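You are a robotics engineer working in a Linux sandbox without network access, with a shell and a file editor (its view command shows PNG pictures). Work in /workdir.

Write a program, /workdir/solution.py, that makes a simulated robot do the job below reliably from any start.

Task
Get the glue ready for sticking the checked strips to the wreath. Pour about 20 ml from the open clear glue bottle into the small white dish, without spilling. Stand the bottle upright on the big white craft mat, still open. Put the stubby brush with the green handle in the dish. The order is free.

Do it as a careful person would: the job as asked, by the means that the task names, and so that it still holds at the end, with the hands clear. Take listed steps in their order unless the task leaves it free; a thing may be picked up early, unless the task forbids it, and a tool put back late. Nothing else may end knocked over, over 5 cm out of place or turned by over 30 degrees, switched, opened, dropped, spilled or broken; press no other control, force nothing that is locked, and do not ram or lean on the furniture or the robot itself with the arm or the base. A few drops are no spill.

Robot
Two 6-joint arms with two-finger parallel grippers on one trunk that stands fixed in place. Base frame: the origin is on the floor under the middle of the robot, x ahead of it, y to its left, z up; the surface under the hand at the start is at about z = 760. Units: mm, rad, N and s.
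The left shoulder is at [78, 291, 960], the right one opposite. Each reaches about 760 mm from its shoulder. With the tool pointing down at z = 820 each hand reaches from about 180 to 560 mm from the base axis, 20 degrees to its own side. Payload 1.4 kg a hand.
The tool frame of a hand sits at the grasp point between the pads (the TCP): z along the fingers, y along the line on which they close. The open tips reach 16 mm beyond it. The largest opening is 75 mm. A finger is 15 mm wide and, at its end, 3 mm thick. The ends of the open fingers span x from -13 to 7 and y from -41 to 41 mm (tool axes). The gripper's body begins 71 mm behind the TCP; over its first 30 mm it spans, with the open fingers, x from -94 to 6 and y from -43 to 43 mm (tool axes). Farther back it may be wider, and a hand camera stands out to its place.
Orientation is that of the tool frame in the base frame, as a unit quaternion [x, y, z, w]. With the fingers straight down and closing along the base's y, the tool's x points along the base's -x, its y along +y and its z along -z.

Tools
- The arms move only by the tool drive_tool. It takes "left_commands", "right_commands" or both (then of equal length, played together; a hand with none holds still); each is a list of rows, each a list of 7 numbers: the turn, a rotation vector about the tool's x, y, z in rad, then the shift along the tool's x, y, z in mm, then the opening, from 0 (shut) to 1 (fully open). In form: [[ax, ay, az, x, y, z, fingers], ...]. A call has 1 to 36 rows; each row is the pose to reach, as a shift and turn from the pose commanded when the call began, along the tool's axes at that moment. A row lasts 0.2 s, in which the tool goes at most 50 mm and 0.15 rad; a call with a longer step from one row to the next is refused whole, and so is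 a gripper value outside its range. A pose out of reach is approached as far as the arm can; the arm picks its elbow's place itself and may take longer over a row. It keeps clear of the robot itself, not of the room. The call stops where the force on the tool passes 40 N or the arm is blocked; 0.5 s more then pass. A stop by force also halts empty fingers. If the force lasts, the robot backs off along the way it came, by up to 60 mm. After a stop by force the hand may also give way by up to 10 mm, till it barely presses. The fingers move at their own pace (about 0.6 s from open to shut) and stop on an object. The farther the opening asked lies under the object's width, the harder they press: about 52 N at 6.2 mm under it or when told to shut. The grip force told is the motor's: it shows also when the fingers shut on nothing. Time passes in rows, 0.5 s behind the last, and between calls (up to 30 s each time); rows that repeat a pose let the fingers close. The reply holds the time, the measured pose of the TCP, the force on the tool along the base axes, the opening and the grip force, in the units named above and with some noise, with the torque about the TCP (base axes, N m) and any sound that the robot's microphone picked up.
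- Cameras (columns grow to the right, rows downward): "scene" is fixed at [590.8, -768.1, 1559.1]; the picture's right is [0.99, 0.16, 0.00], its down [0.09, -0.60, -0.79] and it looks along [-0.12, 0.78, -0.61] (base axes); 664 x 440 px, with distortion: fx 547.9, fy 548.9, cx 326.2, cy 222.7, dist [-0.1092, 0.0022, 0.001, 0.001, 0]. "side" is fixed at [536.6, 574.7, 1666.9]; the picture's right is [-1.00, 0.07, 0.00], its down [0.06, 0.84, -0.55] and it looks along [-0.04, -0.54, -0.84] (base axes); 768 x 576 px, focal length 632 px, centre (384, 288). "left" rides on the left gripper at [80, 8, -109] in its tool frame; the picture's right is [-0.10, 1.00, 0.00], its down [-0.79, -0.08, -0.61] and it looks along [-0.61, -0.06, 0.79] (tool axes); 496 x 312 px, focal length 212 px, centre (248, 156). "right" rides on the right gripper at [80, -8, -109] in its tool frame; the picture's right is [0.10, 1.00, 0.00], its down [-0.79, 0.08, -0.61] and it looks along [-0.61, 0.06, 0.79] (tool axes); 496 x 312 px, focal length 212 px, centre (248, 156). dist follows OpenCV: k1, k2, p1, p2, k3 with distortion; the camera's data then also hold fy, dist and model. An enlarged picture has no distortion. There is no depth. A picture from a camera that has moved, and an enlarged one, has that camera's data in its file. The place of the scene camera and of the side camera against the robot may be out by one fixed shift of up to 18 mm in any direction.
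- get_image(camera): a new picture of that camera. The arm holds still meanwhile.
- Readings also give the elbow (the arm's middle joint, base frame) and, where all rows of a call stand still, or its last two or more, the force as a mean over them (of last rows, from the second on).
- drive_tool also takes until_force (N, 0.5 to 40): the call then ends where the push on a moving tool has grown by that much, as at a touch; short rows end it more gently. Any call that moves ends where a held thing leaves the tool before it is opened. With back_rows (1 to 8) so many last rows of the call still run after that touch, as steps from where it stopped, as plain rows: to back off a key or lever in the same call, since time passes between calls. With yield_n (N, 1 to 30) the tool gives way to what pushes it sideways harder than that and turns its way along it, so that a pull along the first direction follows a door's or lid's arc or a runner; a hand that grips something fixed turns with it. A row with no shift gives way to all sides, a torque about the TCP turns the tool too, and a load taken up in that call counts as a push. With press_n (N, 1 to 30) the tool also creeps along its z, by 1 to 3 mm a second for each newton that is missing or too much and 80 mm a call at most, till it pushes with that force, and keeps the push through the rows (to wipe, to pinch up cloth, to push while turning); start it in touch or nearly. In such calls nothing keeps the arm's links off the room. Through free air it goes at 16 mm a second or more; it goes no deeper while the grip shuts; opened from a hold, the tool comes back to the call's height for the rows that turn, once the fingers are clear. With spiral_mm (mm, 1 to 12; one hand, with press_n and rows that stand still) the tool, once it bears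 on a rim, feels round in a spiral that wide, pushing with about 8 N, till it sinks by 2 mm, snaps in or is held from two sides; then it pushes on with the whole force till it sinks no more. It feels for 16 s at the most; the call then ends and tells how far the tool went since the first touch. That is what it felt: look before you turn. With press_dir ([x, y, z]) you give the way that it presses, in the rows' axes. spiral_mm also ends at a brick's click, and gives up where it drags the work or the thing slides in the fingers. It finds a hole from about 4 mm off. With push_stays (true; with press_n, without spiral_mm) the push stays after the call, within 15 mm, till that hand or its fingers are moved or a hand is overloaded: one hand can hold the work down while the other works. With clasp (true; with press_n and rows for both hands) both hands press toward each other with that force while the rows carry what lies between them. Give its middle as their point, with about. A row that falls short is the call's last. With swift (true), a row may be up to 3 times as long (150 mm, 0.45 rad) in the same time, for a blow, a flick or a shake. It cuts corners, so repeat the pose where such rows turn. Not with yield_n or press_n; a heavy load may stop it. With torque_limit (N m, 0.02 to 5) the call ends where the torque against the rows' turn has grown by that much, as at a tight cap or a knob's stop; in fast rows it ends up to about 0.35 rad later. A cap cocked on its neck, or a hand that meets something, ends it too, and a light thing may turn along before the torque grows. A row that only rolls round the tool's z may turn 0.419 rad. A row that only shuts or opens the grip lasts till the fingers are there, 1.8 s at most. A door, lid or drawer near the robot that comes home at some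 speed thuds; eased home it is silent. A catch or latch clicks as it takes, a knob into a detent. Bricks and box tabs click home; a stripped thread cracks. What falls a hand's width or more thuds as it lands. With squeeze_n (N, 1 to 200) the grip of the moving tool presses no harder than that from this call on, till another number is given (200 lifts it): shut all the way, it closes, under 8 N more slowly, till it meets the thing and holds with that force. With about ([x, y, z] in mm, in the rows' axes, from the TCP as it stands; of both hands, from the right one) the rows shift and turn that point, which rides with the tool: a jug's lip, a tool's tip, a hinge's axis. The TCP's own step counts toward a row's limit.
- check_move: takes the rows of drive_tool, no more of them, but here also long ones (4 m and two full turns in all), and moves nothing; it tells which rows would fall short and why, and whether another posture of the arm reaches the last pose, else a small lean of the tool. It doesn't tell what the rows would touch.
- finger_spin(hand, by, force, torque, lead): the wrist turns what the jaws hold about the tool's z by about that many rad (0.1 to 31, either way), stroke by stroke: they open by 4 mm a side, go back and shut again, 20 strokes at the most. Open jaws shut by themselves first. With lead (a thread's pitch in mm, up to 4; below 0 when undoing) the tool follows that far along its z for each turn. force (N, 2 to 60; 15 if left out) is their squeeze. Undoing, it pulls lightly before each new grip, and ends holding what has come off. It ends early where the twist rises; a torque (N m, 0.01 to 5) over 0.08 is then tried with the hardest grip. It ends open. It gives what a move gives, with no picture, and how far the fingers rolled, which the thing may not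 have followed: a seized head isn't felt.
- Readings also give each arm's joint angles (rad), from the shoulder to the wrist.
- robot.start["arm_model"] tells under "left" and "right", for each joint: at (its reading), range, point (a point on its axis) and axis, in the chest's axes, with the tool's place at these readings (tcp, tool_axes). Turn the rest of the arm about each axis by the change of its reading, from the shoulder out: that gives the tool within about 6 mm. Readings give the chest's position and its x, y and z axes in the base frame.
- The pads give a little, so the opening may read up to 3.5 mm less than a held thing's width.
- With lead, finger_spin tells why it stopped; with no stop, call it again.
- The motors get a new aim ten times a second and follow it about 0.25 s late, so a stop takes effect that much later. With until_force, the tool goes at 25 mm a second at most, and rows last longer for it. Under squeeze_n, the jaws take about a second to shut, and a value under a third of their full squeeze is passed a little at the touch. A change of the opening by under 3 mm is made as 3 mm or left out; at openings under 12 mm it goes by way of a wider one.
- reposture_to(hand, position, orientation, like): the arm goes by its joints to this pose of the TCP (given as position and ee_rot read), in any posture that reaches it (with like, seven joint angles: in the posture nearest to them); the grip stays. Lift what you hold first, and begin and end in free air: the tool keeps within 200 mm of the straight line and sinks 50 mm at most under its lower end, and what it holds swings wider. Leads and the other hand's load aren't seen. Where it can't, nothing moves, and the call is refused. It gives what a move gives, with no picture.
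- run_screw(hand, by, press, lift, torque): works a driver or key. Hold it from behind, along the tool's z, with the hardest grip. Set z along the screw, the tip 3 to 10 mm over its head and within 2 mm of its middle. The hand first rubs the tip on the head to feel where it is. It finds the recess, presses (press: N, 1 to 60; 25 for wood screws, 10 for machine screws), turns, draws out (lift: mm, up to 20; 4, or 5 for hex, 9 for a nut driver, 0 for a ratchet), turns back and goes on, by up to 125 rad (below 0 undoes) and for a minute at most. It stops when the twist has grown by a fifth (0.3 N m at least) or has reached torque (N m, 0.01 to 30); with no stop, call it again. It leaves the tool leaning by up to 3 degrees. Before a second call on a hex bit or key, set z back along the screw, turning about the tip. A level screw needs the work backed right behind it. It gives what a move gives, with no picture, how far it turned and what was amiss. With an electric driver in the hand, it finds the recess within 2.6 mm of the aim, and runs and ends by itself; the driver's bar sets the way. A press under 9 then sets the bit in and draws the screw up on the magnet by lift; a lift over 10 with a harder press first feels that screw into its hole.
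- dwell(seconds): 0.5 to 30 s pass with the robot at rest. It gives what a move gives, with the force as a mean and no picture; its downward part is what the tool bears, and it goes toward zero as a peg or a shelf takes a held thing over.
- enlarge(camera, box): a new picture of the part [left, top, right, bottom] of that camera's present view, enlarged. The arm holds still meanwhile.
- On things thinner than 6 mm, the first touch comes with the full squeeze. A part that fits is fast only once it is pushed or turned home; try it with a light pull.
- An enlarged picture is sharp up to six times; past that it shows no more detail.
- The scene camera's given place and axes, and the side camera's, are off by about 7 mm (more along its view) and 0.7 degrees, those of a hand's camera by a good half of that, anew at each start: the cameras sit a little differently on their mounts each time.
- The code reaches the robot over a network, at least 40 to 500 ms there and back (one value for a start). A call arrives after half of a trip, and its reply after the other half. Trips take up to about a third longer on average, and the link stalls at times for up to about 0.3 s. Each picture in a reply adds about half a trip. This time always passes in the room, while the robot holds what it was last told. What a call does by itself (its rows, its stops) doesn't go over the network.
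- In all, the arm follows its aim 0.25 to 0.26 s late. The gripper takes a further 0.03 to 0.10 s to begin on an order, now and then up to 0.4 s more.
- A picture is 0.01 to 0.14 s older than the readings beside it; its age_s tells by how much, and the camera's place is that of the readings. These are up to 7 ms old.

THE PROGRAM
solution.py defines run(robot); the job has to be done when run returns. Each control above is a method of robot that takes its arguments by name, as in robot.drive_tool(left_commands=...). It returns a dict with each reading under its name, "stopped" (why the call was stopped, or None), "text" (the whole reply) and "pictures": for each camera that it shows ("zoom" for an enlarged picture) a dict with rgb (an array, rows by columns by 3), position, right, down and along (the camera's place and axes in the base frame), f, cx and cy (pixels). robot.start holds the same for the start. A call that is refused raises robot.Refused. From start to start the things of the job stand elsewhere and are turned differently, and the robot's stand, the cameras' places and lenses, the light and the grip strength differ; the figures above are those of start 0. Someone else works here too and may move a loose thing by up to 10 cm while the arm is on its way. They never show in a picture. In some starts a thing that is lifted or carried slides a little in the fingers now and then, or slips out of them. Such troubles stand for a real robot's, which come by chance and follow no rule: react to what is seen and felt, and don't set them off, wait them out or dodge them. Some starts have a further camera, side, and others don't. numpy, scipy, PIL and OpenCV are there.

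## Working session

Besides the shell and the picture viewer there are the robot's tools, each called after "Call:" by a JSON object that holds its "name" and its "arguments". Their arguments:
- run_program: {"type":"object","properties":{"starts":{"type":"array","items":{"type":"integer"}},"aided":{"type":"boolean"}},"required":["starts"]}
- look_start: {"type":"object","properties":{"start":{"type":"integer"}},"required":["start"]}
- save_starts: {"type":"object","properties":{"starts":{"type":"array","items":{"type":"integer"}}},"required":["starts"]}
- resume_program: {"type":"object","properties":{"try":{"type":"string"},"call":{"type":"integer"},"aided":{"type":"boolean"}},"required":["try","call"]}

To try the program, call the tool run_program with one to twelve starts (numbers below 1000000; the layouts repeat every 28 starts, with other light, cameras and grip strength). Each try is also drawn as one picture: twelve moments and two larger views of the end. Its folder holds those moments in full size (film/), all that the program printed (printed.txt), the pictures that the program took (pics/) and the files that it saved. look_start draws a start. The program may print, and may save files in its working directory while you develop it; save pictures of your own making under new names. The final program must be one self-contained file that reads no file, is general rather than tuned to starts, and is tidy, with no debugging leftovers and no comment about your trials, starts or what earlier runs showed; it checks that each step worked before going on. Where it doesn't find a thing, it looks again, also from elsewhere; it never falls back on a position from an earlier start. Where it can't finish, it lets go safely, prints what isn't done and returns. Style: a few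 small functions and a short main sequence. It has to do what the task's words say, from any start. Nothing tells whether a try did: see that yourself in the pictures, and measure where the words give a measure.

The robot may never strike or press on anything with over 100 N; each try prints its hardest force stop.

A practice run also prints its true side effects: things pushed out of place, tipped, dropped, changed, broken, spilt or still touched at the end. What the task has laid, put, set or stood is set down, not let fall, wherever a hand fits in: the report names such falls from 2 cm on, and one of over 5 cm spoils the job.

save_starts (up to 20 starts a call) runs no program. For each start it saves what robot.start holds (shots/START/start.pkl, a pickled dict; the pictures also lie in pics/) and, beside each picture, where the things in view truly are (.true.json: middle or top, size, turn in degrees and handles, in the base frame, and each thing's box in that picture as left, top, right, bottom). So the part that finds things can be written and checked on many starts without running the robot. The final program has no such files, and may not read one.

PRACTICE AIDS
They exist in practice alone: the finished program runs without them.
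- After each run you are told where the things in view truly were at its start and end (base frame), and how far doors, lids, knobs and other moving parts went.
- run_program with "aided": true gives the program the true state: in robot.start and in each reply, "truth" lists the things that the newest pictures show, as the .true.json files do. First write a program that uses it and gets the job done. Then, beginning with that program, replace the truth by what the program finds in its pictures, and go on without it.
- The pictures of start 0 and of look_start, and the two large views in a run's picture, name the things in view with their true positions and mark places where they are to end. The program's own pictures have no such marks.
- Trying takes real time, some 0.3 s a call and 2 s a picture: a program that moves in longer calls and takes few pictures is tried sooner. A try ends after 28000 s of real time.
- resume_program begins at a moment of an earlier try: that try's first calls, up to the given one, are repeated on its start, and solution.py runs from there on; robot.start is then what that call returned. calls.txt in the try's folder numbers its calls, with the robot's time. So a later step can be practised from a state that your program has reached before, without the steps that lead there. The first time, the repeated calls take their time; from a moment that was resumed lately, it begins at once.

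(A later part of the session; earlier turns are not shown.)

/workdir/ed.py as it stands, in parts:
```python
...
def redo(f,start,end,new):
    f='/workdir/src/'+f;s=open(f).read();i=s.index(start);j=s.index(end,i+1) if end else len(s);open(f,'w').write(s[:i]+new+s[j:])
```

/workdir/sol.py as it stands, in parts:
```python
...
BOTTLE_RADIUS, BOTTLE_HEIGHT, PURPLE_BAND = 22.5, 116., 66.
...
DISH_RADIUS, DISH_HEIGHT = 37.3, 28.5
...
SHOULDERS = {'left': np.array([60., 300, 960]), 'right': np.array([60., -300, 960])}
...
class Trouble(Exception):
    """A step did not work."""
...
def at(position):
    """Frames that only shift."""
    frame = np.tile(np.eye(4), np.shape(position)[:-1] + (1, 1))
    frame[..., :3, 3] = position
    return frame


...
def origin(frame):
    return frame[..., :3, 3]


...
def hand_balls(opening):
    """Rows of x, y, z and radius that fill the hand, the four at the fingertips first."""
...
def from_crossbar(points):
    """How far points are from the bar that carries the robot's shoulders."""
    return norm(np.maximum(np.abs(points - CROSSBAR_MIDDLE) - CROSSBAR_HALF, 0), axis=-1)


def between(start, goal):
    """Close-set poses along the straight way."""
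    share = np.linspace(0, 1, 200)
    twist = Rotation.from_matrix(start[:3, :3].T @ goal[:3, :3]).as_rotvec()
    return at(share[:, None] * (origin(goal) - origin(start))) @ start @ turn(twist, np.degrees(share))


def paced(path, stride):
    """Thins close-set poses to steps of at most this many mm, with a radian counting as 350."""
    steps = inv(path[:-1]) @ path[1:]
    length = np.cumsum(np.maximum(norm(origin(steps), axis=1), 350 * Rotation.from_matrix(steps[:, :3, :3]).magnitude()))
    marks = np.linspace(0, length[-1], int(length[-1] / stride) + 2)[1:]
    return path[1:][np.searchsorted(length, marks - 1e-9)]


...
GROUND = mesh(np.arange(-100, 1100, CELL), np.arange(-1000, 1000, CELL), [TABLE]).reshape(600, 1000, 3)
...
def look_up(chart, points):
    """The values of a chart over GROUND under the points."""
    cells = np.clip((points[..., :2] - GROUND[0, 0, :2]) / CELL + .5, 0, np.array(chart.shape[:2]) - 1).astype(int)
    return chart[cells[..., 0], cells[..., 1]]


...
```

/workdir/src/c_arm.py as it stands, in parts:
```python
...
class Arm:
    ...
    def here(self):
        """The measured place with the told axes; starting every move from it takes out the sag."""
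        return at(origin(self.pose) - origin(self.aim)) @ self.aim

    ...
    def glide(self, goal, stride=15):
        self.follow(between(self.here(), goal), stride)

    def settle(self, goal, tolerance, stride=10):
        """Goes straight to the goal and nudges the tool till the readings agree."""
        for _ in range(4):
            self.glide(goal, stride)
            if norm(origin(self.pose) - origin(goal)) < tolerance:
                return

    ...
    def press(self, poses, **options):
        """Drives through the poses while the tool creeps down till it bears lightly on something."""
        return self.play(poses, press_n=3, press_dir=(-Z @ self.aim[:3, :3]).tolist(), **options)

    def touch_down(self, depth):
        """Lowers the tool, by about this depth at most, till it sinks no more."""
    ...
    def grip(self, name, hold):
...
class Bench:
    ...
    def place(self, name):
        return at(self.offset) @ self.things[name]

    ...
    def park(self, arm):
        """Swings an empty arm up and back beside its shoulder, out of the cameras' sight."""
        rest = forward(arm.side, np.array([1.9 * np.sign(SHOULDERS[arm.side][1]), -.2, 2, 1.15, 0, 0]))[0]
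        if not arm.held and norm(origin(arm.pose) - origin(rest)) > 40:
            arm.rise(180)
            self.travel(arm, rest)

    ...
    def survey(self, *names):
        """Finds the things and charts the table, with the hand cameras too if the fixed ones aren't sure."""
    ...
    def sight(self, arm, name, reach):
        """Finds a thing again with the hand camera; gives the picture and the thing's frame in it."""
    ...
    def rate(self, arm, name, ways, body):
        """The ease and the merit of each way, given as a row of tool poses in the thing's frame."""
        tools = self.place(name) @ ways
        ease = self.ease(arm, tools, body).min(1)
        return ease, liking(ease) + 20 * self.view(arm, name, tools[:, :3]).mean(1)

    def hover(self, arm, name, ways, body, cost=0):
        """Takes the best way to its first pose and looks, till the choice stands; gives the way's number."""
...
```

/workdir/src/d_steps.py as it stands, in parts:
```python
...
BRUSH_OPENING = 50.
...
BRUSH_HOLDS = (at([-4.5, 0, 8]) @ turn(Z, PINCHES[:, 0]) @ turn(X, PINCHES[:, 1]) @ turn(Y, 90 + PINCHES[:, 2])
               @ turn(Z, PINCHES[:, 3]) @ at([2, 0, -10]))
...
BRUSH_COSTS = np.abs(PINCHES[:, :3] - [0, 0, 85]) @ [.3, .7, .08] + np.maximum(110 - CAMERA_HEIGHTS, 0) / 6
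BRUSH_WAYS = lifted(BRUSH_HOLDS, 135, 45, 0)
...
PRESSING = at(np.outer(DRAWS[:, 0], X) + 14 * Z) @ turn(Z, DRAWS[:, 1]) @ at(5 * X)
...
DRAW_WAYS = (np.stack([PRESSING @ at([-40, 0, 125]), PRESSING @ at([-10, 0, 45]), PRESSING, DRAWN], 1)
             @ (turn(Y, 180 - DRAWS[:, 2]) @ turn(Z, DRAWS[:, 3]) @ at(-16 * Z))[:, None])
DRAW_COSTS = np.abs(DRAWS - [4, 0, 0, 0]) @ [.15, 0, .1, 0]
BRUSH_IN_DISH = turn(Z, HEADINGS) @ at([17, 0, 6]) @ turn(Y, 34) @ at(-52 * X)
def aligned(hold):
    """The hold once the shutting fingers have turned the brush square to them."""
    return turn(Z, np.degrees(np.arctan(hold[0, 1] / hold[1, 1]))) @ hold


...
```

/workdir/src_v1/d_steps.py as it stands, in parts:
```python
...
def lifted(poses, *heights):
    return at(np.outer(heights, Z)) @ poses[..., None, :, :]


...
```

```bash
cd /workdir && python3 - <<'EOF'
from ed import *
redo('d_steps.py','def survey_brush','def lay_brush','''def fence(bench):
    """Charts the bottle and the dish as things to keep clear of."""
    for name, radius, top in ('bottle', BOTTLE_RADIUS + 10, BOTTLE_HEIGHT), ('dish', DISH_RADIUS, DISH_HEIGHT):
        bench.obstacles[name] = norm(GROUND - origin(bench.things[name]), axis=-1) - radius, top


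def brush_room(bench, brushes):
    """The mm to spare for the fingers round the handle, for charted places of the brush."""
    beside = np.min([look_up(bench.obstacles[name][0], origin(brushes)) for name in ('dish', 'bottle')], 0)
    return np.minimum(beside - 44, (from_crossbar(origin(brushes @ at(17 * X)) + bench.offset + 60 * Z) - 42) / 2)


def draw_brush_clear(bench):
    """Presses on the brush with shut fingertips and draws it to where there is room to take it."""
    ends, body = at(-80 * PRESSING[:, :3, 0] @ bench.things['brush'][:3, :3].T) @ bench.things['brush'], hand_balls(0)
    reach = np.min([norm(origin(ends) - shoulder, axis=1) for shoulder in SHOULDERS.values()], 0)
    room = np.min([brush_room(bench, ends), look_up(bench.obstacles['caps'][0], origin(ends)) - 30, (600 - reach) / 2], 0)
    costs = DRAW_COSTS - np.minimum(room, 35)
    arm = max(bench.arms, key=lambda arm: (bench.rate(arm, 'brush', DRAW_WAYS, body)[1] - costs).max())
    arm.opening = 0
    way = DRAW_WAYS[bench.hover(arm, 'brush', DRAW_WAYS, body, costs)]
    arm.glide(bench.place('brush') @ way[1])
    bench.sight(arm, 'brush', 24)
    _, _, pressing, drawn = bench.place('brush') @ way
    arm.settle(at(25 * Z) @ pressing, 3)
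    arm.touch_down(60)
    arm.press(paced(between(arm.here(), at(origin(drawn) - origin(pressing)) @ arm.here()), 5))
    arm.glide(at(50 * Z) @ arm.here())


def plan_brush(bench, arm):
    """How good this arm's best hold on the brush is, and what each hold costs by the time it is in the dish."""
    laying = [bench.ease(arm, bench.place('dish') @ lifted(BRUSH_IN_DISH @ aligned(hold), 70, 0), hand_balls(40)).min(1).max()
              for hold in BRUSH_HOLDS]
    costs = BRUSH_COSTS + np.maximum(8 - np.array(laying), 0)
    return (bench.rate(arm, 'brush', BRUSH_WAYS, hand_balls(BRUSH_OPENING))[1] - costs).max(), arm, costs


def reach_brush(bench):
    """Brings an open hand over the brush, after drawing it clear of whatever is too near; gives arm and hold."""
    for least_ease in 3, -3, -9, -14:
        bench.survey('brush', 'dish', 'bottle')
        if brush_room(bench, bench.things['brush']) > 10:
            _, arm, costs = max((plan_brush(bench, arm) for arm in bench.arms), key=lambda plan: plan[0])
            arm.opening = BRUSH_OPENING
            hold = BRUSH_HOLDS[bench.hover(arm, 'brush', BRUSH_WAYS, arm.body(), costs)]
            ease = bench.ease(arm, bench.place('brush') @ lifted(hold, 45, 0), arm.body()).min()
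            if ease > least_ease and brush_room(bench, bench.things['brush']) > 0:
                return arm, hold
            bench.park(arm)
        draw_brush_clear(bench)
    raise Trouble('there is no room to take the brush')


def take_brush(bench):
    """Feels for the table on both sides of the brush's handle, and lifts it; gives the arm that holds it."""
    arm, hold = reach_brush(bench)
    arm.glide(at(45 * Z) @ bench.place('brush') @ hold)
    bench.sight(arm, 'brush', 24)
    arm.settle(at(28 * Z) @ bench.place('brush') @ hold, 2.5)
    arm.touch_down(65)
    height = (origin(arm.pose) - origin(bench.place('brush') @ hold))[2]
    bench.offset[2] += height + 2 - BRUSH_OPENING / 2 * abs(hold[2, 1])
    bench.sight(arm, 'brush', 16)
    arm.settle(at((origin(arm.pose) - origin(bench.place('brush') @ hold)) * Z) @ bench.place('brush') @ hold, 4)
    arm.grip('brush', aligned(hold))
    arm.settle(at(60 * Z) @ arm.here(), 20, 8)
    return arm


''')
EOF
sed -n '/    def survey/,/    def rate/p' src/c_arm.py | head -5 >/dev/null; timeout 500 python3 y3.py 024_start{28,30,33,35,36,37,39,44,45,48,51,53} 2>&1 | tail -30 | cut -c1-200
```

```text
024_start28: side -22.4(0.22)  scene -22.8(0.11)  side -23.4(0.15)  scene -25.2(0.01)  
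024_start30: side -22.8(0.17)  scene -22.5(0.16)  side -8.9(0.01)  scene -36.9(0.11)  
024_start33: side -7.3(0.33)  scene -7.2(0.20)  side -17.6(0.31)  scene -18.0(0.20)  
024_start35: side -12.6(0.26)  scene -12.0(0.20)  side -25.6(0.32)  scene -24.9(0.07)  
024_start36: side -19.7(0.15)  scene -19.9(0.17)  side -32.2(0.11)  scene -32.6(0.23)  
024_start37: side -18.7(0.10)  scene -19.0(0.14)  side -31.8(0.11)  scene -31.8(0.14)  
024_start39: side -21.6(0.21)  scene -21.8(0.23)  side -20.1(0.01)  scene -35.4(0.18)  
024_start44: side -7.5(0.31)  scene -8.4(0.13)  side -21.3(0.33)  scene -22.0(0.17)  
024_start45: side -20.5(0.15)  scene -19.8(0.24)  side -23.5(0.18)  scene -33.2(0.22)  
024_start48: side -6.8(0.24)  scene -6.7(0.24)  side -21.3(0.21)  scene -21.1(0.23)  
024_start51: side -21.3(0.08)  scene -20.3(0.24)  side -34.9(0.11)  scene -23.6(0.11)  
024_start53: side -5.6(0.26)  scene -5.8(0.22)  side -18.9(0.29)  scene -19.1(0.21)  
```

```bash
cd /workdir; cat mk.sh; wc -l src/*.py; cat src/d_steps.py
```

```text
#!/bin/bash
cd /workdir; cat src/[a-e]_*.py > sol.py; cat sol.py dev.py > solution.py
  137 src/a_geometry.py
  250 src/b_vision.py
  280 src/c_arm.py
  325 src/d_steps.py
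   46 src/e_main.py
 1038 total
# ---------------------------------------------------------------- the bottle

HEADINGS = np.arange(0, 360, 7.5)
POURING_HOLDS = [(at(66 * Z) @ turn(Y, 90 + pitch) @ turn(Z, 180), abs(pitch - 48) / 6) for pitch in (42, 46, 50, 54, 58)]
MOVING_HOLDS = [(at(height * Z) @ turn(Y, 90 + pitch), 2)
                for pitch, height in ((20, 78), (26, 76), (33, 72), (42, 68), (72, 70), (90, 70), (108, 70))]
POURS = mesh(HEADINGS, [-40, -20, 0, 20, 40], [0, 10])
POUR_COSTS = np.abs(POURS[:, 1]) / 12 + POURS[:, 2] / 2
ENTRY_TILT, REST_TILT, FIRST_TILT, STEEPEST, MOST_SWING = 40, 66, 76, 106, 18
ML_PER_DEGREE = 4.3


def standing_ways(hold):
    """For each heading the tool hovering, before, on and lifting a standing bottle."""
    before = hold @ at(-65 * Z)
    camera_below = hold[2, 0] < -.5
    hovering = at(70 * Z) @ hold @ at(-130 * Z) @ turn(Y, 14) if camera_below else at(75 * Z) @ before
    return turn(Z, HEADINGS)[:, None] @ np.array([hovering, before, hold, at(60 * Z) @ hold])


def pouring(pours, tilts):
    """The bottle in the dish's frame, mouth over the dish, for each pour (heading, skew, shortfall) and tilt."""
    heading, skew, shortfall = pours.T[..., None]
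    tilts = np.asarray(tilts, float)
    sin, cos = np.sin(np.radians(tilts)), np.cos(np.radians(tilts))
    height = np.maximum(68 + 37 * np.maximum(cos, 0), np.interp(tilts, [40, 60], [68, 34]) + BOTTLE_RADIUS * sin + BOTTLE_HEIGHT * cos)
    mouth = (np.interp(tilts, [40, 66, 76], [0, 8, 4]) - shortfall)[..., None] * X + height[:, None] * Z
    return turn(Z, heading) @ at(mouth) @ turn(Y, tilts) @ turn(Z, -skew) @ at(-BOTTLE_HEIGHT * Z)


def pouring_ways(hold):
    return pouring(POURS, [ENTRY_TILT, 60, 80, 98]) @ hold


def free_spots(bench, on_mat):
    """Bare places on the chart to stand the bottle, on the mat or else near the dish, and the mm to spare at each."""
    spots = (GROUND[::7, ::7] if on_mat else GROUND[::14, ::14]).reshape(-1, 3)
    room = np.minimum(look_up(bench.obstacles['clutter'][0], spots) + 8, look_up(bench.obstacles['caps'][0], spots))
    inside = (MAT_SIZE / 2 - np.abs(carry(inv(bench.things['mat']), spots)[:, :2])).min(1)
    from_dish = norm(spots - origin(bench.things['dish']), axis=1)
    room = np.min([room, from_dish - 45, inside if on_mat else np.minimum(np.abs(inside), 350 - from_dish)], 0)
    return at(spots[room > 42]), (room[room > 42] - 38) * .7


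def standing_ease(bench, arm, hold, spots):
    """The ease for each spot and heading."""
    return bench.ease(arm, at(bench.offset) @ spots[:, None, None] @ standing_ways(hold), hand_balls(WIDE_OPEN)).min(2)


def best_spots(bench, arm, hold, spots, room):
    return liking(np.minimum(standing_ease(bench, arm, hold, spots).max(1), room))


def plan_bottle(bench, pour):
    """Chooses arm and hold; with them a spot to move the bottle to first, if the job can't be done from where it is."""
    bottle, mat = bench.things['bottle'][None], free_spots(bench, True)
    options = [(arm, hold, cost) for arm in bench.arms for hold, cost in POURING_HOLDS + MOVING_HOLDS]
    costs = np.array([cost for _, _, cost in options])
    taking = np.array([best_spots(bench, arm, hold, bottle, 99)[0] for arm, hold, _ in options])
    finishing = np.full(len(options), -99.)
    for k, (arm, hold, _) in enumerate(options):
        camera_above = hold[2, 0] > .5
        if camera_above or not pour:
            finishing[k] = best_spots(bench, arm, hold, *mat).max(initial=-99)
        if camera_above and pour:
            ease = bench.ease(arm, bench.place('dish') @ pouring_ways(hold), loaded_hand('bottle', hold)).min(1)
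            finishing[k] = min(finishing[k], (liking(ease) - POUR_COSTS).max() + 5)
    direct = np.minimum(taking, finishing) - costs
    if direct.max() < 8:
        spots, room = free_spots(bench, False)
        standing = np.array([best_spots(bench, arm, hold, spots, room) for arm, hold, _ in options])
        onward = (np.minimum(standing, finishing[:, None]) - costs[:, None]).max(0)
        moving = np.minimum(np.minimum(standing, onward), taking[:, None]) + (standing + onward) / 10 - 3
        if moving.max(initial=-99) > direct.max() + 4:
            k, spot = np.unravel_index(moving.argmax(), moving.shape)
            return *options[k][:2], spots[[spot]]
    return *options[direct.argmax()][:2], None


def check_hold(arm, picture, reach=(4.5, 3, 6, 16)):
    """Corrects the hold by the picture: the bottle may have slid (x, y, z) or swung about the pads. Gives that swing."""
    steps = mesh(*[np.arange(-half, half + 1, step) for half, step in zip(reach, (1.5, 1.5, 2, 2))])
    for width, step in (1.6, .55), (1.1, .2), (1, 0):
        holds = at(origin(arm.hold) + steps[:, :3]) @ turn(Y, steps[:, 3]) @ at(-origin(arm.hold)) @ arm.hold
        fits = likeness(picture, edges(picture, width), held_bottle_outline, arm.pose @ inv(holds))
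        best = (fits - (steps / reach) ** 2 @ [.06, .015, .045, .015]).argmax()
        steps = steps[best] + step * mesh(*[np.arange(-3, 4)] * 4)
    if fits[best] < .6:
        return 0
    arm.hold = holds[best]
    return steps[0, 3]


def take_bottle(bench, arm, hold):
    ways = standing_ways(hold)
    _, before, grasp, _ = ways[bench.hover(arm, 'bottle', ways, hand_balls(WIDE_OPEN))]
    for height in 40, 0:
        arm.glide(at(height * Z) @ bench.place('bottle') @ before)
        bench.sight(arm, 'bottle', 24)
    arm.glide(bench.place('bottle') @ before)
    arm.settle(bench.place('bottle') @ grasp, 4)
    arm.grip('bottle', hold)
    check_hold(arm, arm.look(), (12, 7.5, 20, 6))
    arm.glide(at(65 * Z) @ arm.here(), 8)


def set_bottle_down(bench, arm, spots, room):
    """Stands the bottle on the easiest of the spots, and sees it upright there before leaving."""
    ease, room = liking(standing_ease(bench, arm, arm.hold, spots)), liking(room)[:, None]
    if ease.max(initial=-99) < -12:
        raise Trouble('no place for the bottle is within reach')
    spot, heading = np.unravel_index((np.minimum(ease, room) + (ease + room) / 4).argmax(), ease.shape)
    bench.things['bottle'] = spots[spot]
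    bench.travel(arm, bench.place('bottle') @ standing_ways(arm.hold)[heading, 3])
    check_hold(arm, arm.look())
    hovering, before, grasp, _ = bench.place('bottle') @ standing_ways(arm.hold)[heading]
    arm.glide(at(30 * Z) @ grasp, 8)
    arm.touch_down(70)
    landing = at(origin(arm.pose) - origin(grasp))
    arm.open()
    bench.offset = bench.offset + origin(landing)
    arm.glide(landing @ before, 8)
    arm.glide(landing @ hovering)
    bench.sight(arm, 'bottle', 24)


def fetch_bottle(bench, pour):
    """Finds the bottle, moves it within reach if need be, and takes it; gives the arm that holds it."""
    for _ in range(3):
        bench.survey('bottle', 'dish', 'mat')
        arm, hold, spot = plan_bottle(bench, pour)
        take_bottle(bench, arm, hold)
        if spot is None:
            return arm
        set_bottle_down(bench, arm, spot, np.zeros(1))
    raise Trouble('the bottle could not be brought within reach')


def tip_bottle(bench, arm, pour, tilts):
    return (bench.place('dish') @ pouring(pour[None], tilts) @ arm.hold)[0]


def measure_glue(bench, picture, dish):
    """The ml in the dish: by how much of its floor is white at first, and then by the level."""
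    whiteness, volume = gauge(picture, dish)
    if not np.isfinite(whiteness + volume):
        raise Trouble("the dish's floor is out of sight")
    if bench.dry_floor is None:
        bench.dry_floor = whiteness
    wet = np.clip((whiteness - bench.dry_floor - .04) / .35, 0, 1)
    return max(volume, 4 * wet) if wet > .3 or bench.poured > 4 else 4 * wet


def further_tilt(gain, lacking):
    """Degrees to add for the next dip. A dip gives about a 36th of the square of the ml that lie above the lip."""
    wanted = min(lacking, 1 + lacking / 2.5, 5)
    step = (gain + min(6 * (np.sqrt(wanted) - np.sqrt(gain)), .75 * lacking)) / ML_PER_DEGREE
    return step if gain > .3 else max(step, .9)


def pour_glue(bench):
    """Tips the bottle over the dish in short dips, and measures the glue in the dish after each."""
    arm = fetch_bottle(bench, True)
    pour = POURS[bench.hover(arm, 'dish', pouring_ways(arm.hold), arm.body(), POUR_COSTS)]
    arm.glide(tip_bottle(bench, arm, pour, [ENTRY_TILT])[0])
    arm.follow(tip_bottle(bench, arm, pour, np.linspace(ENTRY_TILT, REST_TILT, 99)), 18)
    picture, dish = bench.sight(arm, 'dish', 24)
    bench.poured = measure_glue(bench, picture, dish)
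    rest, tilt = REST_TILT - check_hold(arm, picture), FIRST_TILT + bench.poured / ML_PER_DEGREE
    while bench.poured < PORTION - 1.3 and tilt < STEEPEST and rest > REST_TILT - MOST_SWING:
        dip = np.r_[np.linspace(rest, tilt, 9)[1:], [tilt] * 15, np.linspace(tilt, rest - 4, 9)[1:], rest]
        if not arm.play(tip_bottle(bench, arm, pour, dip)):
            raise Trouble('the pour was held up')
        arm.read(bench.robot.dwell(seconds=2))
        picture, dish = bench.sight(arm, 'dish', 24)
        gain, swing = max(measure_glue(bench, picture, dish) - bench.poured, 0), check_hold(arm, picture)
        bench.poured += gain
        rest, tilt = rest - swing, tilt - min(swing, 4) + further_tilt(gain, max(PORTION - bench.poured, 0))
    arm.follow(tip_bottle(bench, arm, pour, np.linspace(rest, ENTRY_TILT, 99)), 18)
    if bench.poured < PORTION - 2.5:
        raise Trouble(f'only {bench.poured:.0f} ml came out')


def bottle_is_on_mat(bench):
    bench.survey('bottle', 'dish', 'mat')
    foot = origin(inv(bench.things['mat']) @ bench.things['bottle'])
    return (MAT_SIZE / 2 - np.abs(foot[:2])).min() > BOTTLE_RADIUS + 4


def stand_bottle(bench):
    """Stands the bottle on the mat, and checks from outside that all of its foot is on it."""
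    arm = next((arm for arm in bench.arms if arm.held == 'bottle'), None)
    if arm or not bottle_is_on_mat(bench):
        set_bottle_down(bench, arm or fetch_bottle(bench, False), *free_spots(bench, True))
        if not bottle_is_on_mat(bench):
            raise Trouble('the bottle is not on the mat')


# ---------------------------------------------------------------- the brush

BRUSH_OPENING = 50.
PINCHES = mesh([-20, 0, 20], [-14, -7, 0, 7, 14], [55, 70, 85, 100, 115], [0, 180])
BRUSH_HOLDS = (at([-4.5, 0, 8]) @ turn(Z, PINCHES[:, 0]) @ turn(X, PINCHES[:, 1]) @ turn(Y, 90 + PINCHES[:, 2])
               @ turn(Z, PINCHES[:, 3]) @ at([2, 0, -10]))
CAMERA_HEIGHTS = carry(BRUSH_HOLDS, np.array([[80, 0, -109]]))[:, 0, 2]
BRUSH_COSTS = np.abs(PINCHES[:, :3] - [0, 0, 85]) @ [.3, .7, .08] + np.maximum(110 - CAMERA_HEIGHTS, 0) / 6
BRUSH_WAYS = lifted(BRUSH_HOLDS, 135, 45, 0)
DRAWS = mesh([-10, 4, 18, 32, 46], HEADINGS[::3], [10, 25, 38, 50], [0, 90, 270])
PRESSING = at(np.outer(DRAWS[:, 0], X) + 14 * Z) @ turn(Z, DRAWS[:, 1]) @ at(5 * X)
DRAWN = PRESSING @ at(-80 * X)
DRAW_WAYS = (np.stack([PRESSING @ at([-40, 0, 125]), PRESSING @ at([-10, 0, 45]), PRESSING, DRAWN], 1)
             @ (turn(Y, 180 - DRAWS[:, 2]) @ turn(Z, DRAWS[:, 3]) @ at(-16 * Z))[:, None])
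DRAW_COSTS = np.abs(DRAWS - [4, 0, 0, 0]) @ [.15, 0, .1, 0]
BRUSH_IN_DISH = turn(Z, HEADINGS) @ at([17, 0, 6]) @ turn(Y, 34) @ at(-52 * X)


def aligned(hold):
    """The hold once the shutting fingers have turned the brush square to them."""
    return turn(Z, np.degrees(np.arctan(hold[0, 1] / hold[1, 1]))) @ hold


def fence(bench):
    """Charts the bottle and the dish as things to keep clear of."""
    for name, radius, top in ('bottle', BOTTLE_RADIUS + 10, BOTTLE_HEIGHT), ('dish', DISH_RADIUS, DISH_HEIGHT):
        bench.obstacles[name] = norm(GROUND - origin(bench.things[name]), axis=-1) - radius, top


def brush_room(bench, brushes):
    """The mm to spare for the fingers round the handle, for charted places of the brush."""
    beside = np.min([look_up(bench.obstacles[name][0], origin(brushes)) for name in ('dish', 'bottle')], 0)
    return np.minimum(beside - 44, (from_crossbar(origin(brushes @ at(17 * X)) + bench.offset + 60 * Z) - 42) / 2)


def draw_brush_clear(bench):
    """Presses on the brush with shut fingertips and draws it to where there is room to take it."""
    ends, body = at(-80 * PRESSING[:, :3, 0] @ bench.things['brush'][:3, :3].T) @ bench.things['brush'], hand_balls(0)
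    reach = np.min([norm(origin(ends) - shoulder, axis=1) for shoulder in SHOULDERS.values()], 0)
    room = np.min([brush_room(bench, ends), look_up(bench.obstacles['caps'][0], origin(ends)) - 30, (600 - reach) / 2], 0)
    costs = DRAW_COSTS - np.minimum(room, 35)
    arm = max(bench.arms, key=lambda arm: (bench.rate(arm, 'brush', DRAW_WAYS, body)[1] - costs).max())
    arm.opening = 0
    way = DRAW_WAYS[bench.hover(arm, 'brush', DRAW_WAYS, body, costs)]
    arm.glide(bench.place('brush') @ way[1])
    bench.sight(arm, 'brush', 24)
    _, _, pressing, drawn = bench.place('brush') @ way
    arm.settle(at(25 * Z) @ pressing, 3)
    arm.touch_down(60)
    arm.press(paced(between(arm.here(), at(origin(drawn) - origin(pressing)) @ arm.here()), 5))
    arm.glide(at(50 * Z) @ arm.here())


def plan_brush(bench, arm):
    """How good this arm's best hold on the brush is, and what each hold costs by the time it is in the dish."""
    laying = [bench.ease(arm, bench.place('dish') @ lifted(BRUSH_IN_DISH @ aligned(hold), 70, 0), hand_balls(40)).min(1).max()
              for hold in BRUSH_HOLDS]
    costs = BRUSH_COSTS + np.maximum(8 - np.array(laying), 0)
    return (bench.rate(arm, 'brush', BRUSH_WAYS, hand_balls(BRUSH_OPENING))[1] - costs).max(), arm, costs


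def reach_brush(bench):
    """Brings an open hand over the brush, after drawing it clear of whatever is too near; gives arm and hold."""
    for least_ease in 3, -3, -9, -14:
        bench.survey('brush', 'dish', 'bottle')
        if brush_room(bench, bench.things['brush']) > 10:
            _, arm, costs = max((plan_brush(bench, arm) for arm in bench.arms), key=lambda plan: plan[0])
            arm.opening = BRUSH_OPENING
            hold = BRUSH_HOLDS[bench.hover(arm, 'brush', BRUSH_WAYS, arm.body(), costs)]
            ease = bench.ease(arm, bench.place('brush') @ lifted(hold, 45, 0), arm.body()).min()
            if ease > least_ease and brush_room(bench, bench.things['brush']) > 0:
                return arm, hold
            bench.park(arm)
        draw_brush_clear(bench)
    raise Trouble('there is no room to take the brush')


def take_brush(bench):
    """Feels for the table on both sides of the brush's handle, and lifts it; gives the arm that holds it."""
    arm, hold = reach_brush(bench)
    arm.glide(at(45 * Z) @ bench.place('brush') @ hold)
    bench.sight(arm, 'brush', 24)
    arm.settle(at(28 * Z) @ bench.place('brush') @ hold, 2.5)
    arm.touch_down(65)
    height = (origin(arm.pose) - origin(bench.place('brush') @ hold))[2]
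    bench.offset[2] += height + 2 - BRUSH_OPENING / 2 * abs(hold[2, 1])
    bench.sight(arm, 'brush', 16)
    arm.settle(at((origin(arm.pose) - origin(bench.place('brush') @ hold)) * Z) @ bench.place('brush') @ hold, 4)
    arm.grip('brush', aligned(hold))
    arm.settle(at(60 * Z) @ arm.here(), 20, 8)
    return arm


def lay_brush(bench, arm):
    """Lays the brush in the dish, bristles in the glue and handle on the rim."""
    ways = lifted(BRUSH_IN_DISH @ arm.hold, 70, 0)
    _, lying = ways[bench.hover(arm, 'dish', ways, hand_balls(40))]
    arm.glide(bench.viewpoint(arm, 'dish', at(40 * Z) @ bench.place('dish') @ lying))
    bench.sight(arm, 'dish', 24)
    bench.lookout = arm, at(100 * Z) @ bench.place('dish') @ lying
    arm.settle(at(36 * Z) @ bench.place('dish') @ lying, 4)
    arm.glide(at(14 * Z) @ bench.place('dish') @ lying, 6)
    arm.settle(at(6 * Z) @ bench.place('dish') @ lying, 6, 4)
    arm.open(BRUSH_OPENING)
    arm.glide(at(45 * Z) @ arm.here(), 6)
    arm.rise(160)


def brush_is_in_dish(bench):
    """Whether the handle shows within the dish's rim, seen from above."""
    arm, above = bench.lookout
    bench.travel(arm, bench.viewpoint(arm, 'dish', above))
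    picture, dish = arm.look(), bench.place('dish')
    frame, score = locate(picture, dish_outline, dish, (40, 40, 8), 4)
    rim = origin((frame if score > .7 else dish) @ at(DISH_HEIGHT * Z))
    teal = GROUND[brush_colours(picture, rim[2] - TABLE)[0]]
    return (norm((teal - rim)[:, :2], axis=1) < DISH_RADIUS - 4).sum() * CELL ** 2 > 120


def put_brush(bench):
    if not (bench.lookout and brush_is_in_dish(bench)):
        bench.lookout = None
        lay_brush(bench, take_brush(bench))
        if not brush_is_in_dish(bench):
            raise Trouble('the brush is not in the dish')
```

```bash
cd /workdir; cat src/a_geometry.py src/e_main.py dev.py res.py ed.py
```

```text
"""Pours 20 ml of glue into the dish, stands the bottle on the mat and puts the brush in the dish.

Lengths are in mm. A pose is a 4 x 4 frame, and a hold is the tool's frame within a thing's frame.
"""
import cv2
import numpy as np
from numpy.linalg import inv, norm
from scipy import ndimage, optimize
from scipy.spatial.transform import Rotation

X, Y, Z = np.eye(3)
TABLE = 760.
PORTION = 20.
BOTTLE_RADIUS, BOTTLE_HEIGHT, PURPLE_BAND = 22.5, 116., 66.
BOTTLE_PROFILE = [82, 94, 98, 104.5, 107], [22.5, 19.6, 18, 12, 10.2]
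DISH_RADIUS, DISH_HEIGHT = 37.3, 28.5
MAT_SIZE = np.array([638., 429.])
CLUTTER_HEIGHT, CAP_HEIGHT = 28., 38.

SHOULDERS = {'left': np.array([60., 300, 960]), 'right': np.array([60., -300, 960])}
UPPER_ARM, FOREARM, WRIST, ELBOW_OFFSET = 264., 252.2, 74., .2402
JOINT_RANGE = np.array([[-2.5, -1.536, .035, -1.536, -1.536, -2.059], [2.5, 2.059, 3.054, 1.536, 1.536, 2.059]])
CROSSBAR_MIDDLE, CROSSBAR_HALF = np.array([45., 0, 827]), np.array([115., 436, 37])
WIDE_OPEN, SAG = 75., 6.


class Trouble(Exception):
    """A step did not work."""


# ---------------------------------------------------------------- frames and kinematics

def at(position):
    """Frames that only shift."""
    frame = np.tile(np.eye(4), np.shape(position)[:-1] + (1, 1))
    frame[..., :3, 3] = position
    return frame


def turn(axis, degrees):
    """Frames that only turn."""
    frame = np.tile(np.eye(4), (np.size(degrees), 1, 1))
    frame[:, :3, :3] = Rotation.from_rotvec(np.outer(np.radians(degrees), axis)).as_matrix()
    return frame.reshape(np.shape(degrees) + (4, 4))


def origin(frame):
    return frame[..., :3, 3]


def carry(frame, points):
    """Points of a frame in the coordinates that the frame is given in."""
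    return points @ np.swapaxes(frame[..., :3, :3], -1, -2) + origin(frame)[..., None, :]


def lifted(poses, *heights):
    """Each of the poses at each of the heights above it."""
    return at(np.outer(heights, Z)) @ poses[..., None, :, :]


def bearing(angle):
    return np.stack([np.cos(angle), np.sin(angle), np.zeros_like(angle)], -1)


def mesh(*axes):
    """Every combination of the values, one to a row."""
    return np.stack(np.meshgrid(*axes, indexing='ij'), -1).reshape(-1, len(axes))


def inverse(side, tool):
    """Joint angles for tool poses, and the play left to the limits (mm of reach, 0.01 rad of a joint)."""
    x, y, z = (tool[..., :3, k] for k in range(3))
    hand = origin(tool) - 166.3 * z - 44 * x - SHOULDERS[side]
    yaw = np.arctan2(hand[..., 1], hand[..., 0])
    out = bearing(yaw)
    swing = np.arcsin(np.clip(z[..., 1] * out[..., 0] - z[..., 0] * out[..., 1], -1, 1))
    dip = (np.arctan2(-z[..., 2], (z * out).sum(-1)) + 2) % (2 * np.pi) - 2
    ahead = norm(hand[..., :2], axis=-1) - 20 - WRIST * np.cos(dip)
    above = hand[..., 2] + WRIST * np.sin(dip)
    span = np.hypot(ahead, above)
    bend = np.arccos(np.clip((span ** 2 - UPPER_ARM ** 2 - FOREARM ** 2) / (2 * UPPER_ARM * FOREARM), -1, 1))
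    lift = np.arctan2(ahead, above) - np.arctan2(FOREARM * np.sin(bend), UPPER_ARM + FOREARM * np.cos(bend))
    under = -np.sin(dip)[..., None] * out - np.cos(dip)[..., None] * Z
    roll = np.arctan2(-(y * under).sum(-1), (x * under).sum(-1))
    elbow = bend + ELBOW_OFFSET
    joints = np.stack([yaw, lift, elbow, dip + np.pi / 2 - lift - elbow, swing, roll], -1)
    play = 100 * np.minimum(joints - JOINT_RANGE[0], JOINT_RANGE[1] - joints).min(-1)
    return joints, np.minimum(play, UPPER_ARM + FOREARM - span)


def forward(side, joints):
    """Tool poses for joint angles, and the middles of six balls round the elbow, forearm and wrist."""
    yaw, lift, bend, flex, swing, roll = np.moveaxis(joints, -1, 0)
    out = bearing(yaw)

    def link(lean):
        return np.sin(lean)[..., None] * out + np.cos(lean)[..., None] * Z

    elbow = SHOULDERS[side] + 20 * out + UPPER_ARM * link(lift)
    wrist = elbow + FOREARM * link(lift + bend - ELBOW_OFFSET)
    lean = lift + bend + flex
    hand = wrist + WRIST * link(lean)
    tool = (at(hand) @ turn(Z, np.degrees(yaw)) @ turn(Y, np.degrees(lean)) @ turn(X, -np.degrees(swing))
            @ turn(Z, np.degrees(roll)) @ at([44, 0, 166.3]))
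    forearm = [wrist + share * (elbow - wrist) for share in (0, .3, .65, 1)]
    return tool, np.stack([hand, hand + 58 * link(lean - np.pi / 2), *forearm], -2)


def hand_balls(opening):
    """Rows of x, y, z and radius that fill the hand, the four at the fingertips first."""
    finger = np.array([[-3, 3, 10, 7], [-5, 8, -12, 13], [-8, 13, -45, 17], [-35, 10, -40, 16],
                       [-65, 9, -52, 13], [-90, 9, -52, 12]]) + [0, opening / 2, 0, 0]
    half = np.vstack([finger, [[-15, 27, -82, 26], [-72, 27, -82, 26]]])
    middle = [[-44, 0, -115, 34], [25, 0, -113, 12], [55, 0, -113, 12], [86, 0, -118, 21]]
    return np.vstack([np.hstack([half, half * [1, -1, 1, 1]]).reshape(-1, 4), middle])


def from_crossbar(points):
    """How far points are from the bar that carries the robot's shoulders."""
    return norm(np.maximum(np.abs(points - CROSSBAR_MIDDLE) - CROSSBAR_HALF, 0), axis=-1)


def between(start, goal):
    """Close-set poses along the straight way."""
    share = np.linspace(0, 1, 200)
    twist = Rotation.from_matrix(start[:3, :3].T @ goal[:3, :3]).as_rotvec()
    return at(share[:, None] * (origin(goal) - origin(start))) @ start @ turn(twist, np.degrees(share))


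def paced(path, stride):
    """Thins close-set poses to steps of at most this many mm, with a radian counting as 350."""
    steps = inv(path[:-1]) @ path[1:]
    length = np.cumsum(np.maximum(norm(origin(steps), axis=1), 350 * Rotation.from_matrix(steps[:, :3, :3]).magnitude()))
    marks = np.linspace(0, length[-1], int(length[-1] / stride) + 2)[1:]
    return path[1:][np.searchsorted(length, marks - 1e-9)]


# ---------------------------------------------------------------- the job

def put_back(bench, arm):
    """Brings a tipped bottle back up, and sets what the arm holds down where it was taken from."""
    if arm.held == 'bottle':
        axis = (arm.pose @ inv(arm.hold))[:3, 2]
        upright = turn(np.cross(axis, Z), max(np.degrees(np.arccos(min(axis[2], 1))) - ENTRY_TILT, 0))
        arm.play(paced(between(arm.here(), at(origin(arm.pose) + 40 * Z) @ upright @ at(-origin(arm.pose)) @ arm.here()), 20))
    arm.rise(130)
    bench.travel(arm, at(65 * Z) @ arm.taken_at @ arm.hold)
    if arm.held == 'bottle':
        check_hold(arm, arm.look())
    arm.glide(at(28 * Z) @ arm.taken_at @ arm.hold, 8)
    arm.touch_down(60)


def clear_hands(bench):
    """Leaves both hands empty, open and parked."""
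    for arm in bench.arms:
        if arm.held:
            put_back(bench, arm)
        if not arm.opening:
            arm.open(BRUSH_OPENING if arm.width < GRIP_WIDTHS['bottle'][0] else WIDE_OPEN)
        bench.park(arm)
        arm.opening = WIDE_OPEN


def attempt(bench, step):
    """Tries a step till it works, eight times at most, clearing the hands after each mishap."""
    for _ in range(8):
        try:
            step(bench)
            return True
        except (Trouble, bench.robot.Refused) as trouble:
            print(f'{step.__name__}: {trouble}')
            if step is not clear_hands:
                attempt(bench, clear_hands)
    return False


def run(robot):
    bench = Bench(robot)
    for step in pour_glue, stand_bottle, put_brush, clear_hands:
        if not attempt(bench, step):
            print('Not done:', step.__name__.replace('_', ' '))
    print(f'The dish holds about {bench.poured:.1f} ml of glue.')


# ---- development logging
import time as _time, traceback as _tb, builtins as _bi, re as _re
np.set_printoptions(precision=1, suppress=True, linewidth=200)
_log = []
def _l(*a, end='\n'): _log.append(' '.join(map(str, a)) + end)
def print(*a): _bi.print(*a); _l(*a)
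class _Spy:
    def __init__(s, robot): s._r = robot; s.start = robot.start; s.n = 0; s.Refused = robot.Refused; s.t = 0; s.last = {}
    def __getattr__(s, name):
        def call(**kw):
            if s.n > 330: raise RuntimeError('too long')
            r = getattr(s._r, name)(**kw); s.n += 1; s.t = r.get('time', s.t)
            if name == 'drive_tool':
                side = [k for k in kw if k.endswith('_commands')][0][:-9]
                extra = [l for l in r['text'].split('\n') if l and not l.startswith(('left_', 'right_', 'chest', 'time', 'right joints', 'left joints'))]
                extra = [_re.sub(r'stopped in row (\d+) .*changed by as much.*', r'STOP\1', e).replace('hand out of reach, approached as far as the arm can', 'LIMIT') for e in extra]
                _l(f"{s.n} t{s.t:.0f} {side[0]} {len(kw[side+'_commands'])}r", np.array(r[side+'_position']).round().astype(int), 'F', np.array(r[side+'_ft_force']).round().astype(int), 'w', r[side+'_gripper_width'], *[f'{k[:5]}={v}' for k, v in kw.items() if 'commands' not in k and k != 'press_dir'], *[e[:200] for e in extra], end='')
            else:
                tr = {t['name']: t for t in r.get('truth', [])}
                now = {n: f"{n.split()[-1]}{np.array(tr[n]['centre']).astype(int)}/{tr[n]['yaw']:.0f}/{tr[n]['tilt']}" for n in ('tacky glue bottle', 'glue dish', 'stubby brush', 'glue bottle cap', 'craft mat') if n in tr}
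                _l(f"{s.n} {name} {kw.get('camera')}", *[v for n, v in now.items() if s.last.get(n) != v or name == 'enlarge' and 'cap' not in n]); s.last.update(now)
            return r
        return call
_play = Arm.play
def _p(s, poses, **kw):
    try: return _play(s, poses, **kw)
    finally: _l(' err', (origin(s.pose) - origin(poses[-1])).round().astype(int), f"{np.degrees(Rotation.from_matrix(s.pose[:3,:3].T@poses[-1][:3,:3]).magnitude()):.1f}d")
Arm.play = _p
def _d(f): return 'None' if f is None else f"{origin(f)} lean{np.degrees(f[:2,2])} yaw{np.degrees(np.arctan2(f[1,0],f[0,0])):.0f}"
def _wrap(name, show):
    fn = globals()[name]
    def w(*a, **k):
        out = fn(*a, **k); _l('>', name, show(out, *a)); return out
    w.__name__ = name; globals()[name] = w
_wrap('locate', lambda o, p, ol, g, *a: f"{ol.__name__[:-8]} {o[1]:.2f} {_d(o[0])}")
_wrap('find_brush', lambda o, *a: f"{o[1]:.2f} {_d(o[0])}")
_wrap('find_mat', lambda o, *a: f"{o[1]:.2f} {_d(o[0])}")
_wrap('gauge', lambda o, *a: f'{o[0]:.2f} {o[1]:.1f}')
_wrap('measure_glue', lambda o, *a: f'{o:.1f} ml')
_wrap('check_hold', lambda o, arm, *a: f'{o:.1f} grip at {origin(arm.hold)} pitch {np.degrees(np.arctan2(-arm.hold[2,2], arm.hold[0,2])):.1f}')
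_wrap('draw_brush_out', lambda o, *a: '')
_wrap('brush_is_in_dish', lambda o, *a: f'{o}')
_wrap('bottle_is_on_mat', lambda o, b: f"{o} inside {(MAT_SIZE / 2 - np.abs(origin(inv(b.things['mat']) @ b.things['bottle'])[:2])).min():.0f}")
_wrap('plan_bottle', lambda o, *a: f"{o[0].side} pitch {np.degrees(np.arcsin(-o[1][2,2])):.0f} camup {o[1][2,0]>0} {None if o[2] is None else origin(o[2])}")
FINDERS.update(brush=(find_brush, FINDERS['brush'][1]), mat=(find_mat, FINDERS['mat'][1]))
_tip = tip_bottle
def tip_bottle(b, a, pour, tilts):
    if 1 < len(tilts) < 40: _l('> tip', pour, f'{max(tilts):.1f} x{sum(np.array(tilts)==max(tilts))}')
    return _tip(b, a, pour, tilts)
_sight = Bench.sight
def _s(s, arm, name, reach):
    o = _sight(s, arm, name, reach); _l('> offset', s.offset, f'view {s.view(arm, name, arm.pose[None])[0]:.2f}'); return o
Bench.sight = _s
_hover = Bench.hover
def _h(s, arm, name, ways, body, cost=0):
    k = _hover(s, arm, name, ways, body, cost); _l('> hover', name, arm.side, k, (PINCHES if len(ways) == len(PINCHES) else DRAWS)[k] if name == 'brush' else '', 'ease', s.ease(arm, s.place(name) @ ways[k], body)); return k
Bench.hover = _h
_run = run
def run(robot):
    spy = _Spy(robot)
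    def zoom(name, r, half):
        for camn in ('side', 'scene'):
            c = spy.start['pictures'].get(camn); T = {t['name']: t for t in r.get('truth', [])}
            if c is None or name not in T: continue
            u, v = project(c, np.array(T[name]['centre'])); H, W = c['rgb'].shape[:2]; h = half * H / 440; w = h * W / H
            u = np.clip(u, w, W - w); v = np.clip(v, h, H - h); _l('zoom', name)
            spy.enlarge(camera=camn, box=[int(u - w), int(v - h), int(u + w), int(v + h)])
    try:
        zoom('tacky glue bottle', robot.start, 37)
        _run(spy)
        if 'truth' in robot.start:
            r = spy.get_image(camera='scene'); zoom('tacky glue bottle', r, 37); zoom('glue dish', r, 37)
    except Exception: _l(_tb.format_exc()); print(_tb.format_exc()[-160:])
    open('log.txt', 'w').write(_re.sub(r' +', ' ', ''.join(_log)).replace('[ ', '[').replace(' ]', ']').replace(' lean[0. 0.]', ''))

_run0 = _run
def _run(spy):
    pics = {}
    for c in 'scene', 'left', 'right':
        r = spy.get_image(camera=c); pics.update(r['pictures'])
    spy.start = {**spy.dwell(seconds=.5), 'pictures': pics}
    bench = Bench(spy)
    for step in STEPS:
        if not attempt(bench, step): print('Not done:', step.__name__)
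STEPS = put_brush, clear_hands
def sub(f,a,b):
    f='/workdir/src/'+f;s=open(f).read();assert s.count(a)==1,(s.count(a),a);open(f,'w').write(s.replace(a,b))
def redo(f,start,end,new):
    f='/workdir/src/'+f;s=open(f).read();i=s.index(start);j=s.index(end,i+1) if end else len(s);open(f,'w').write(s[:i]+new+s[j:])
```

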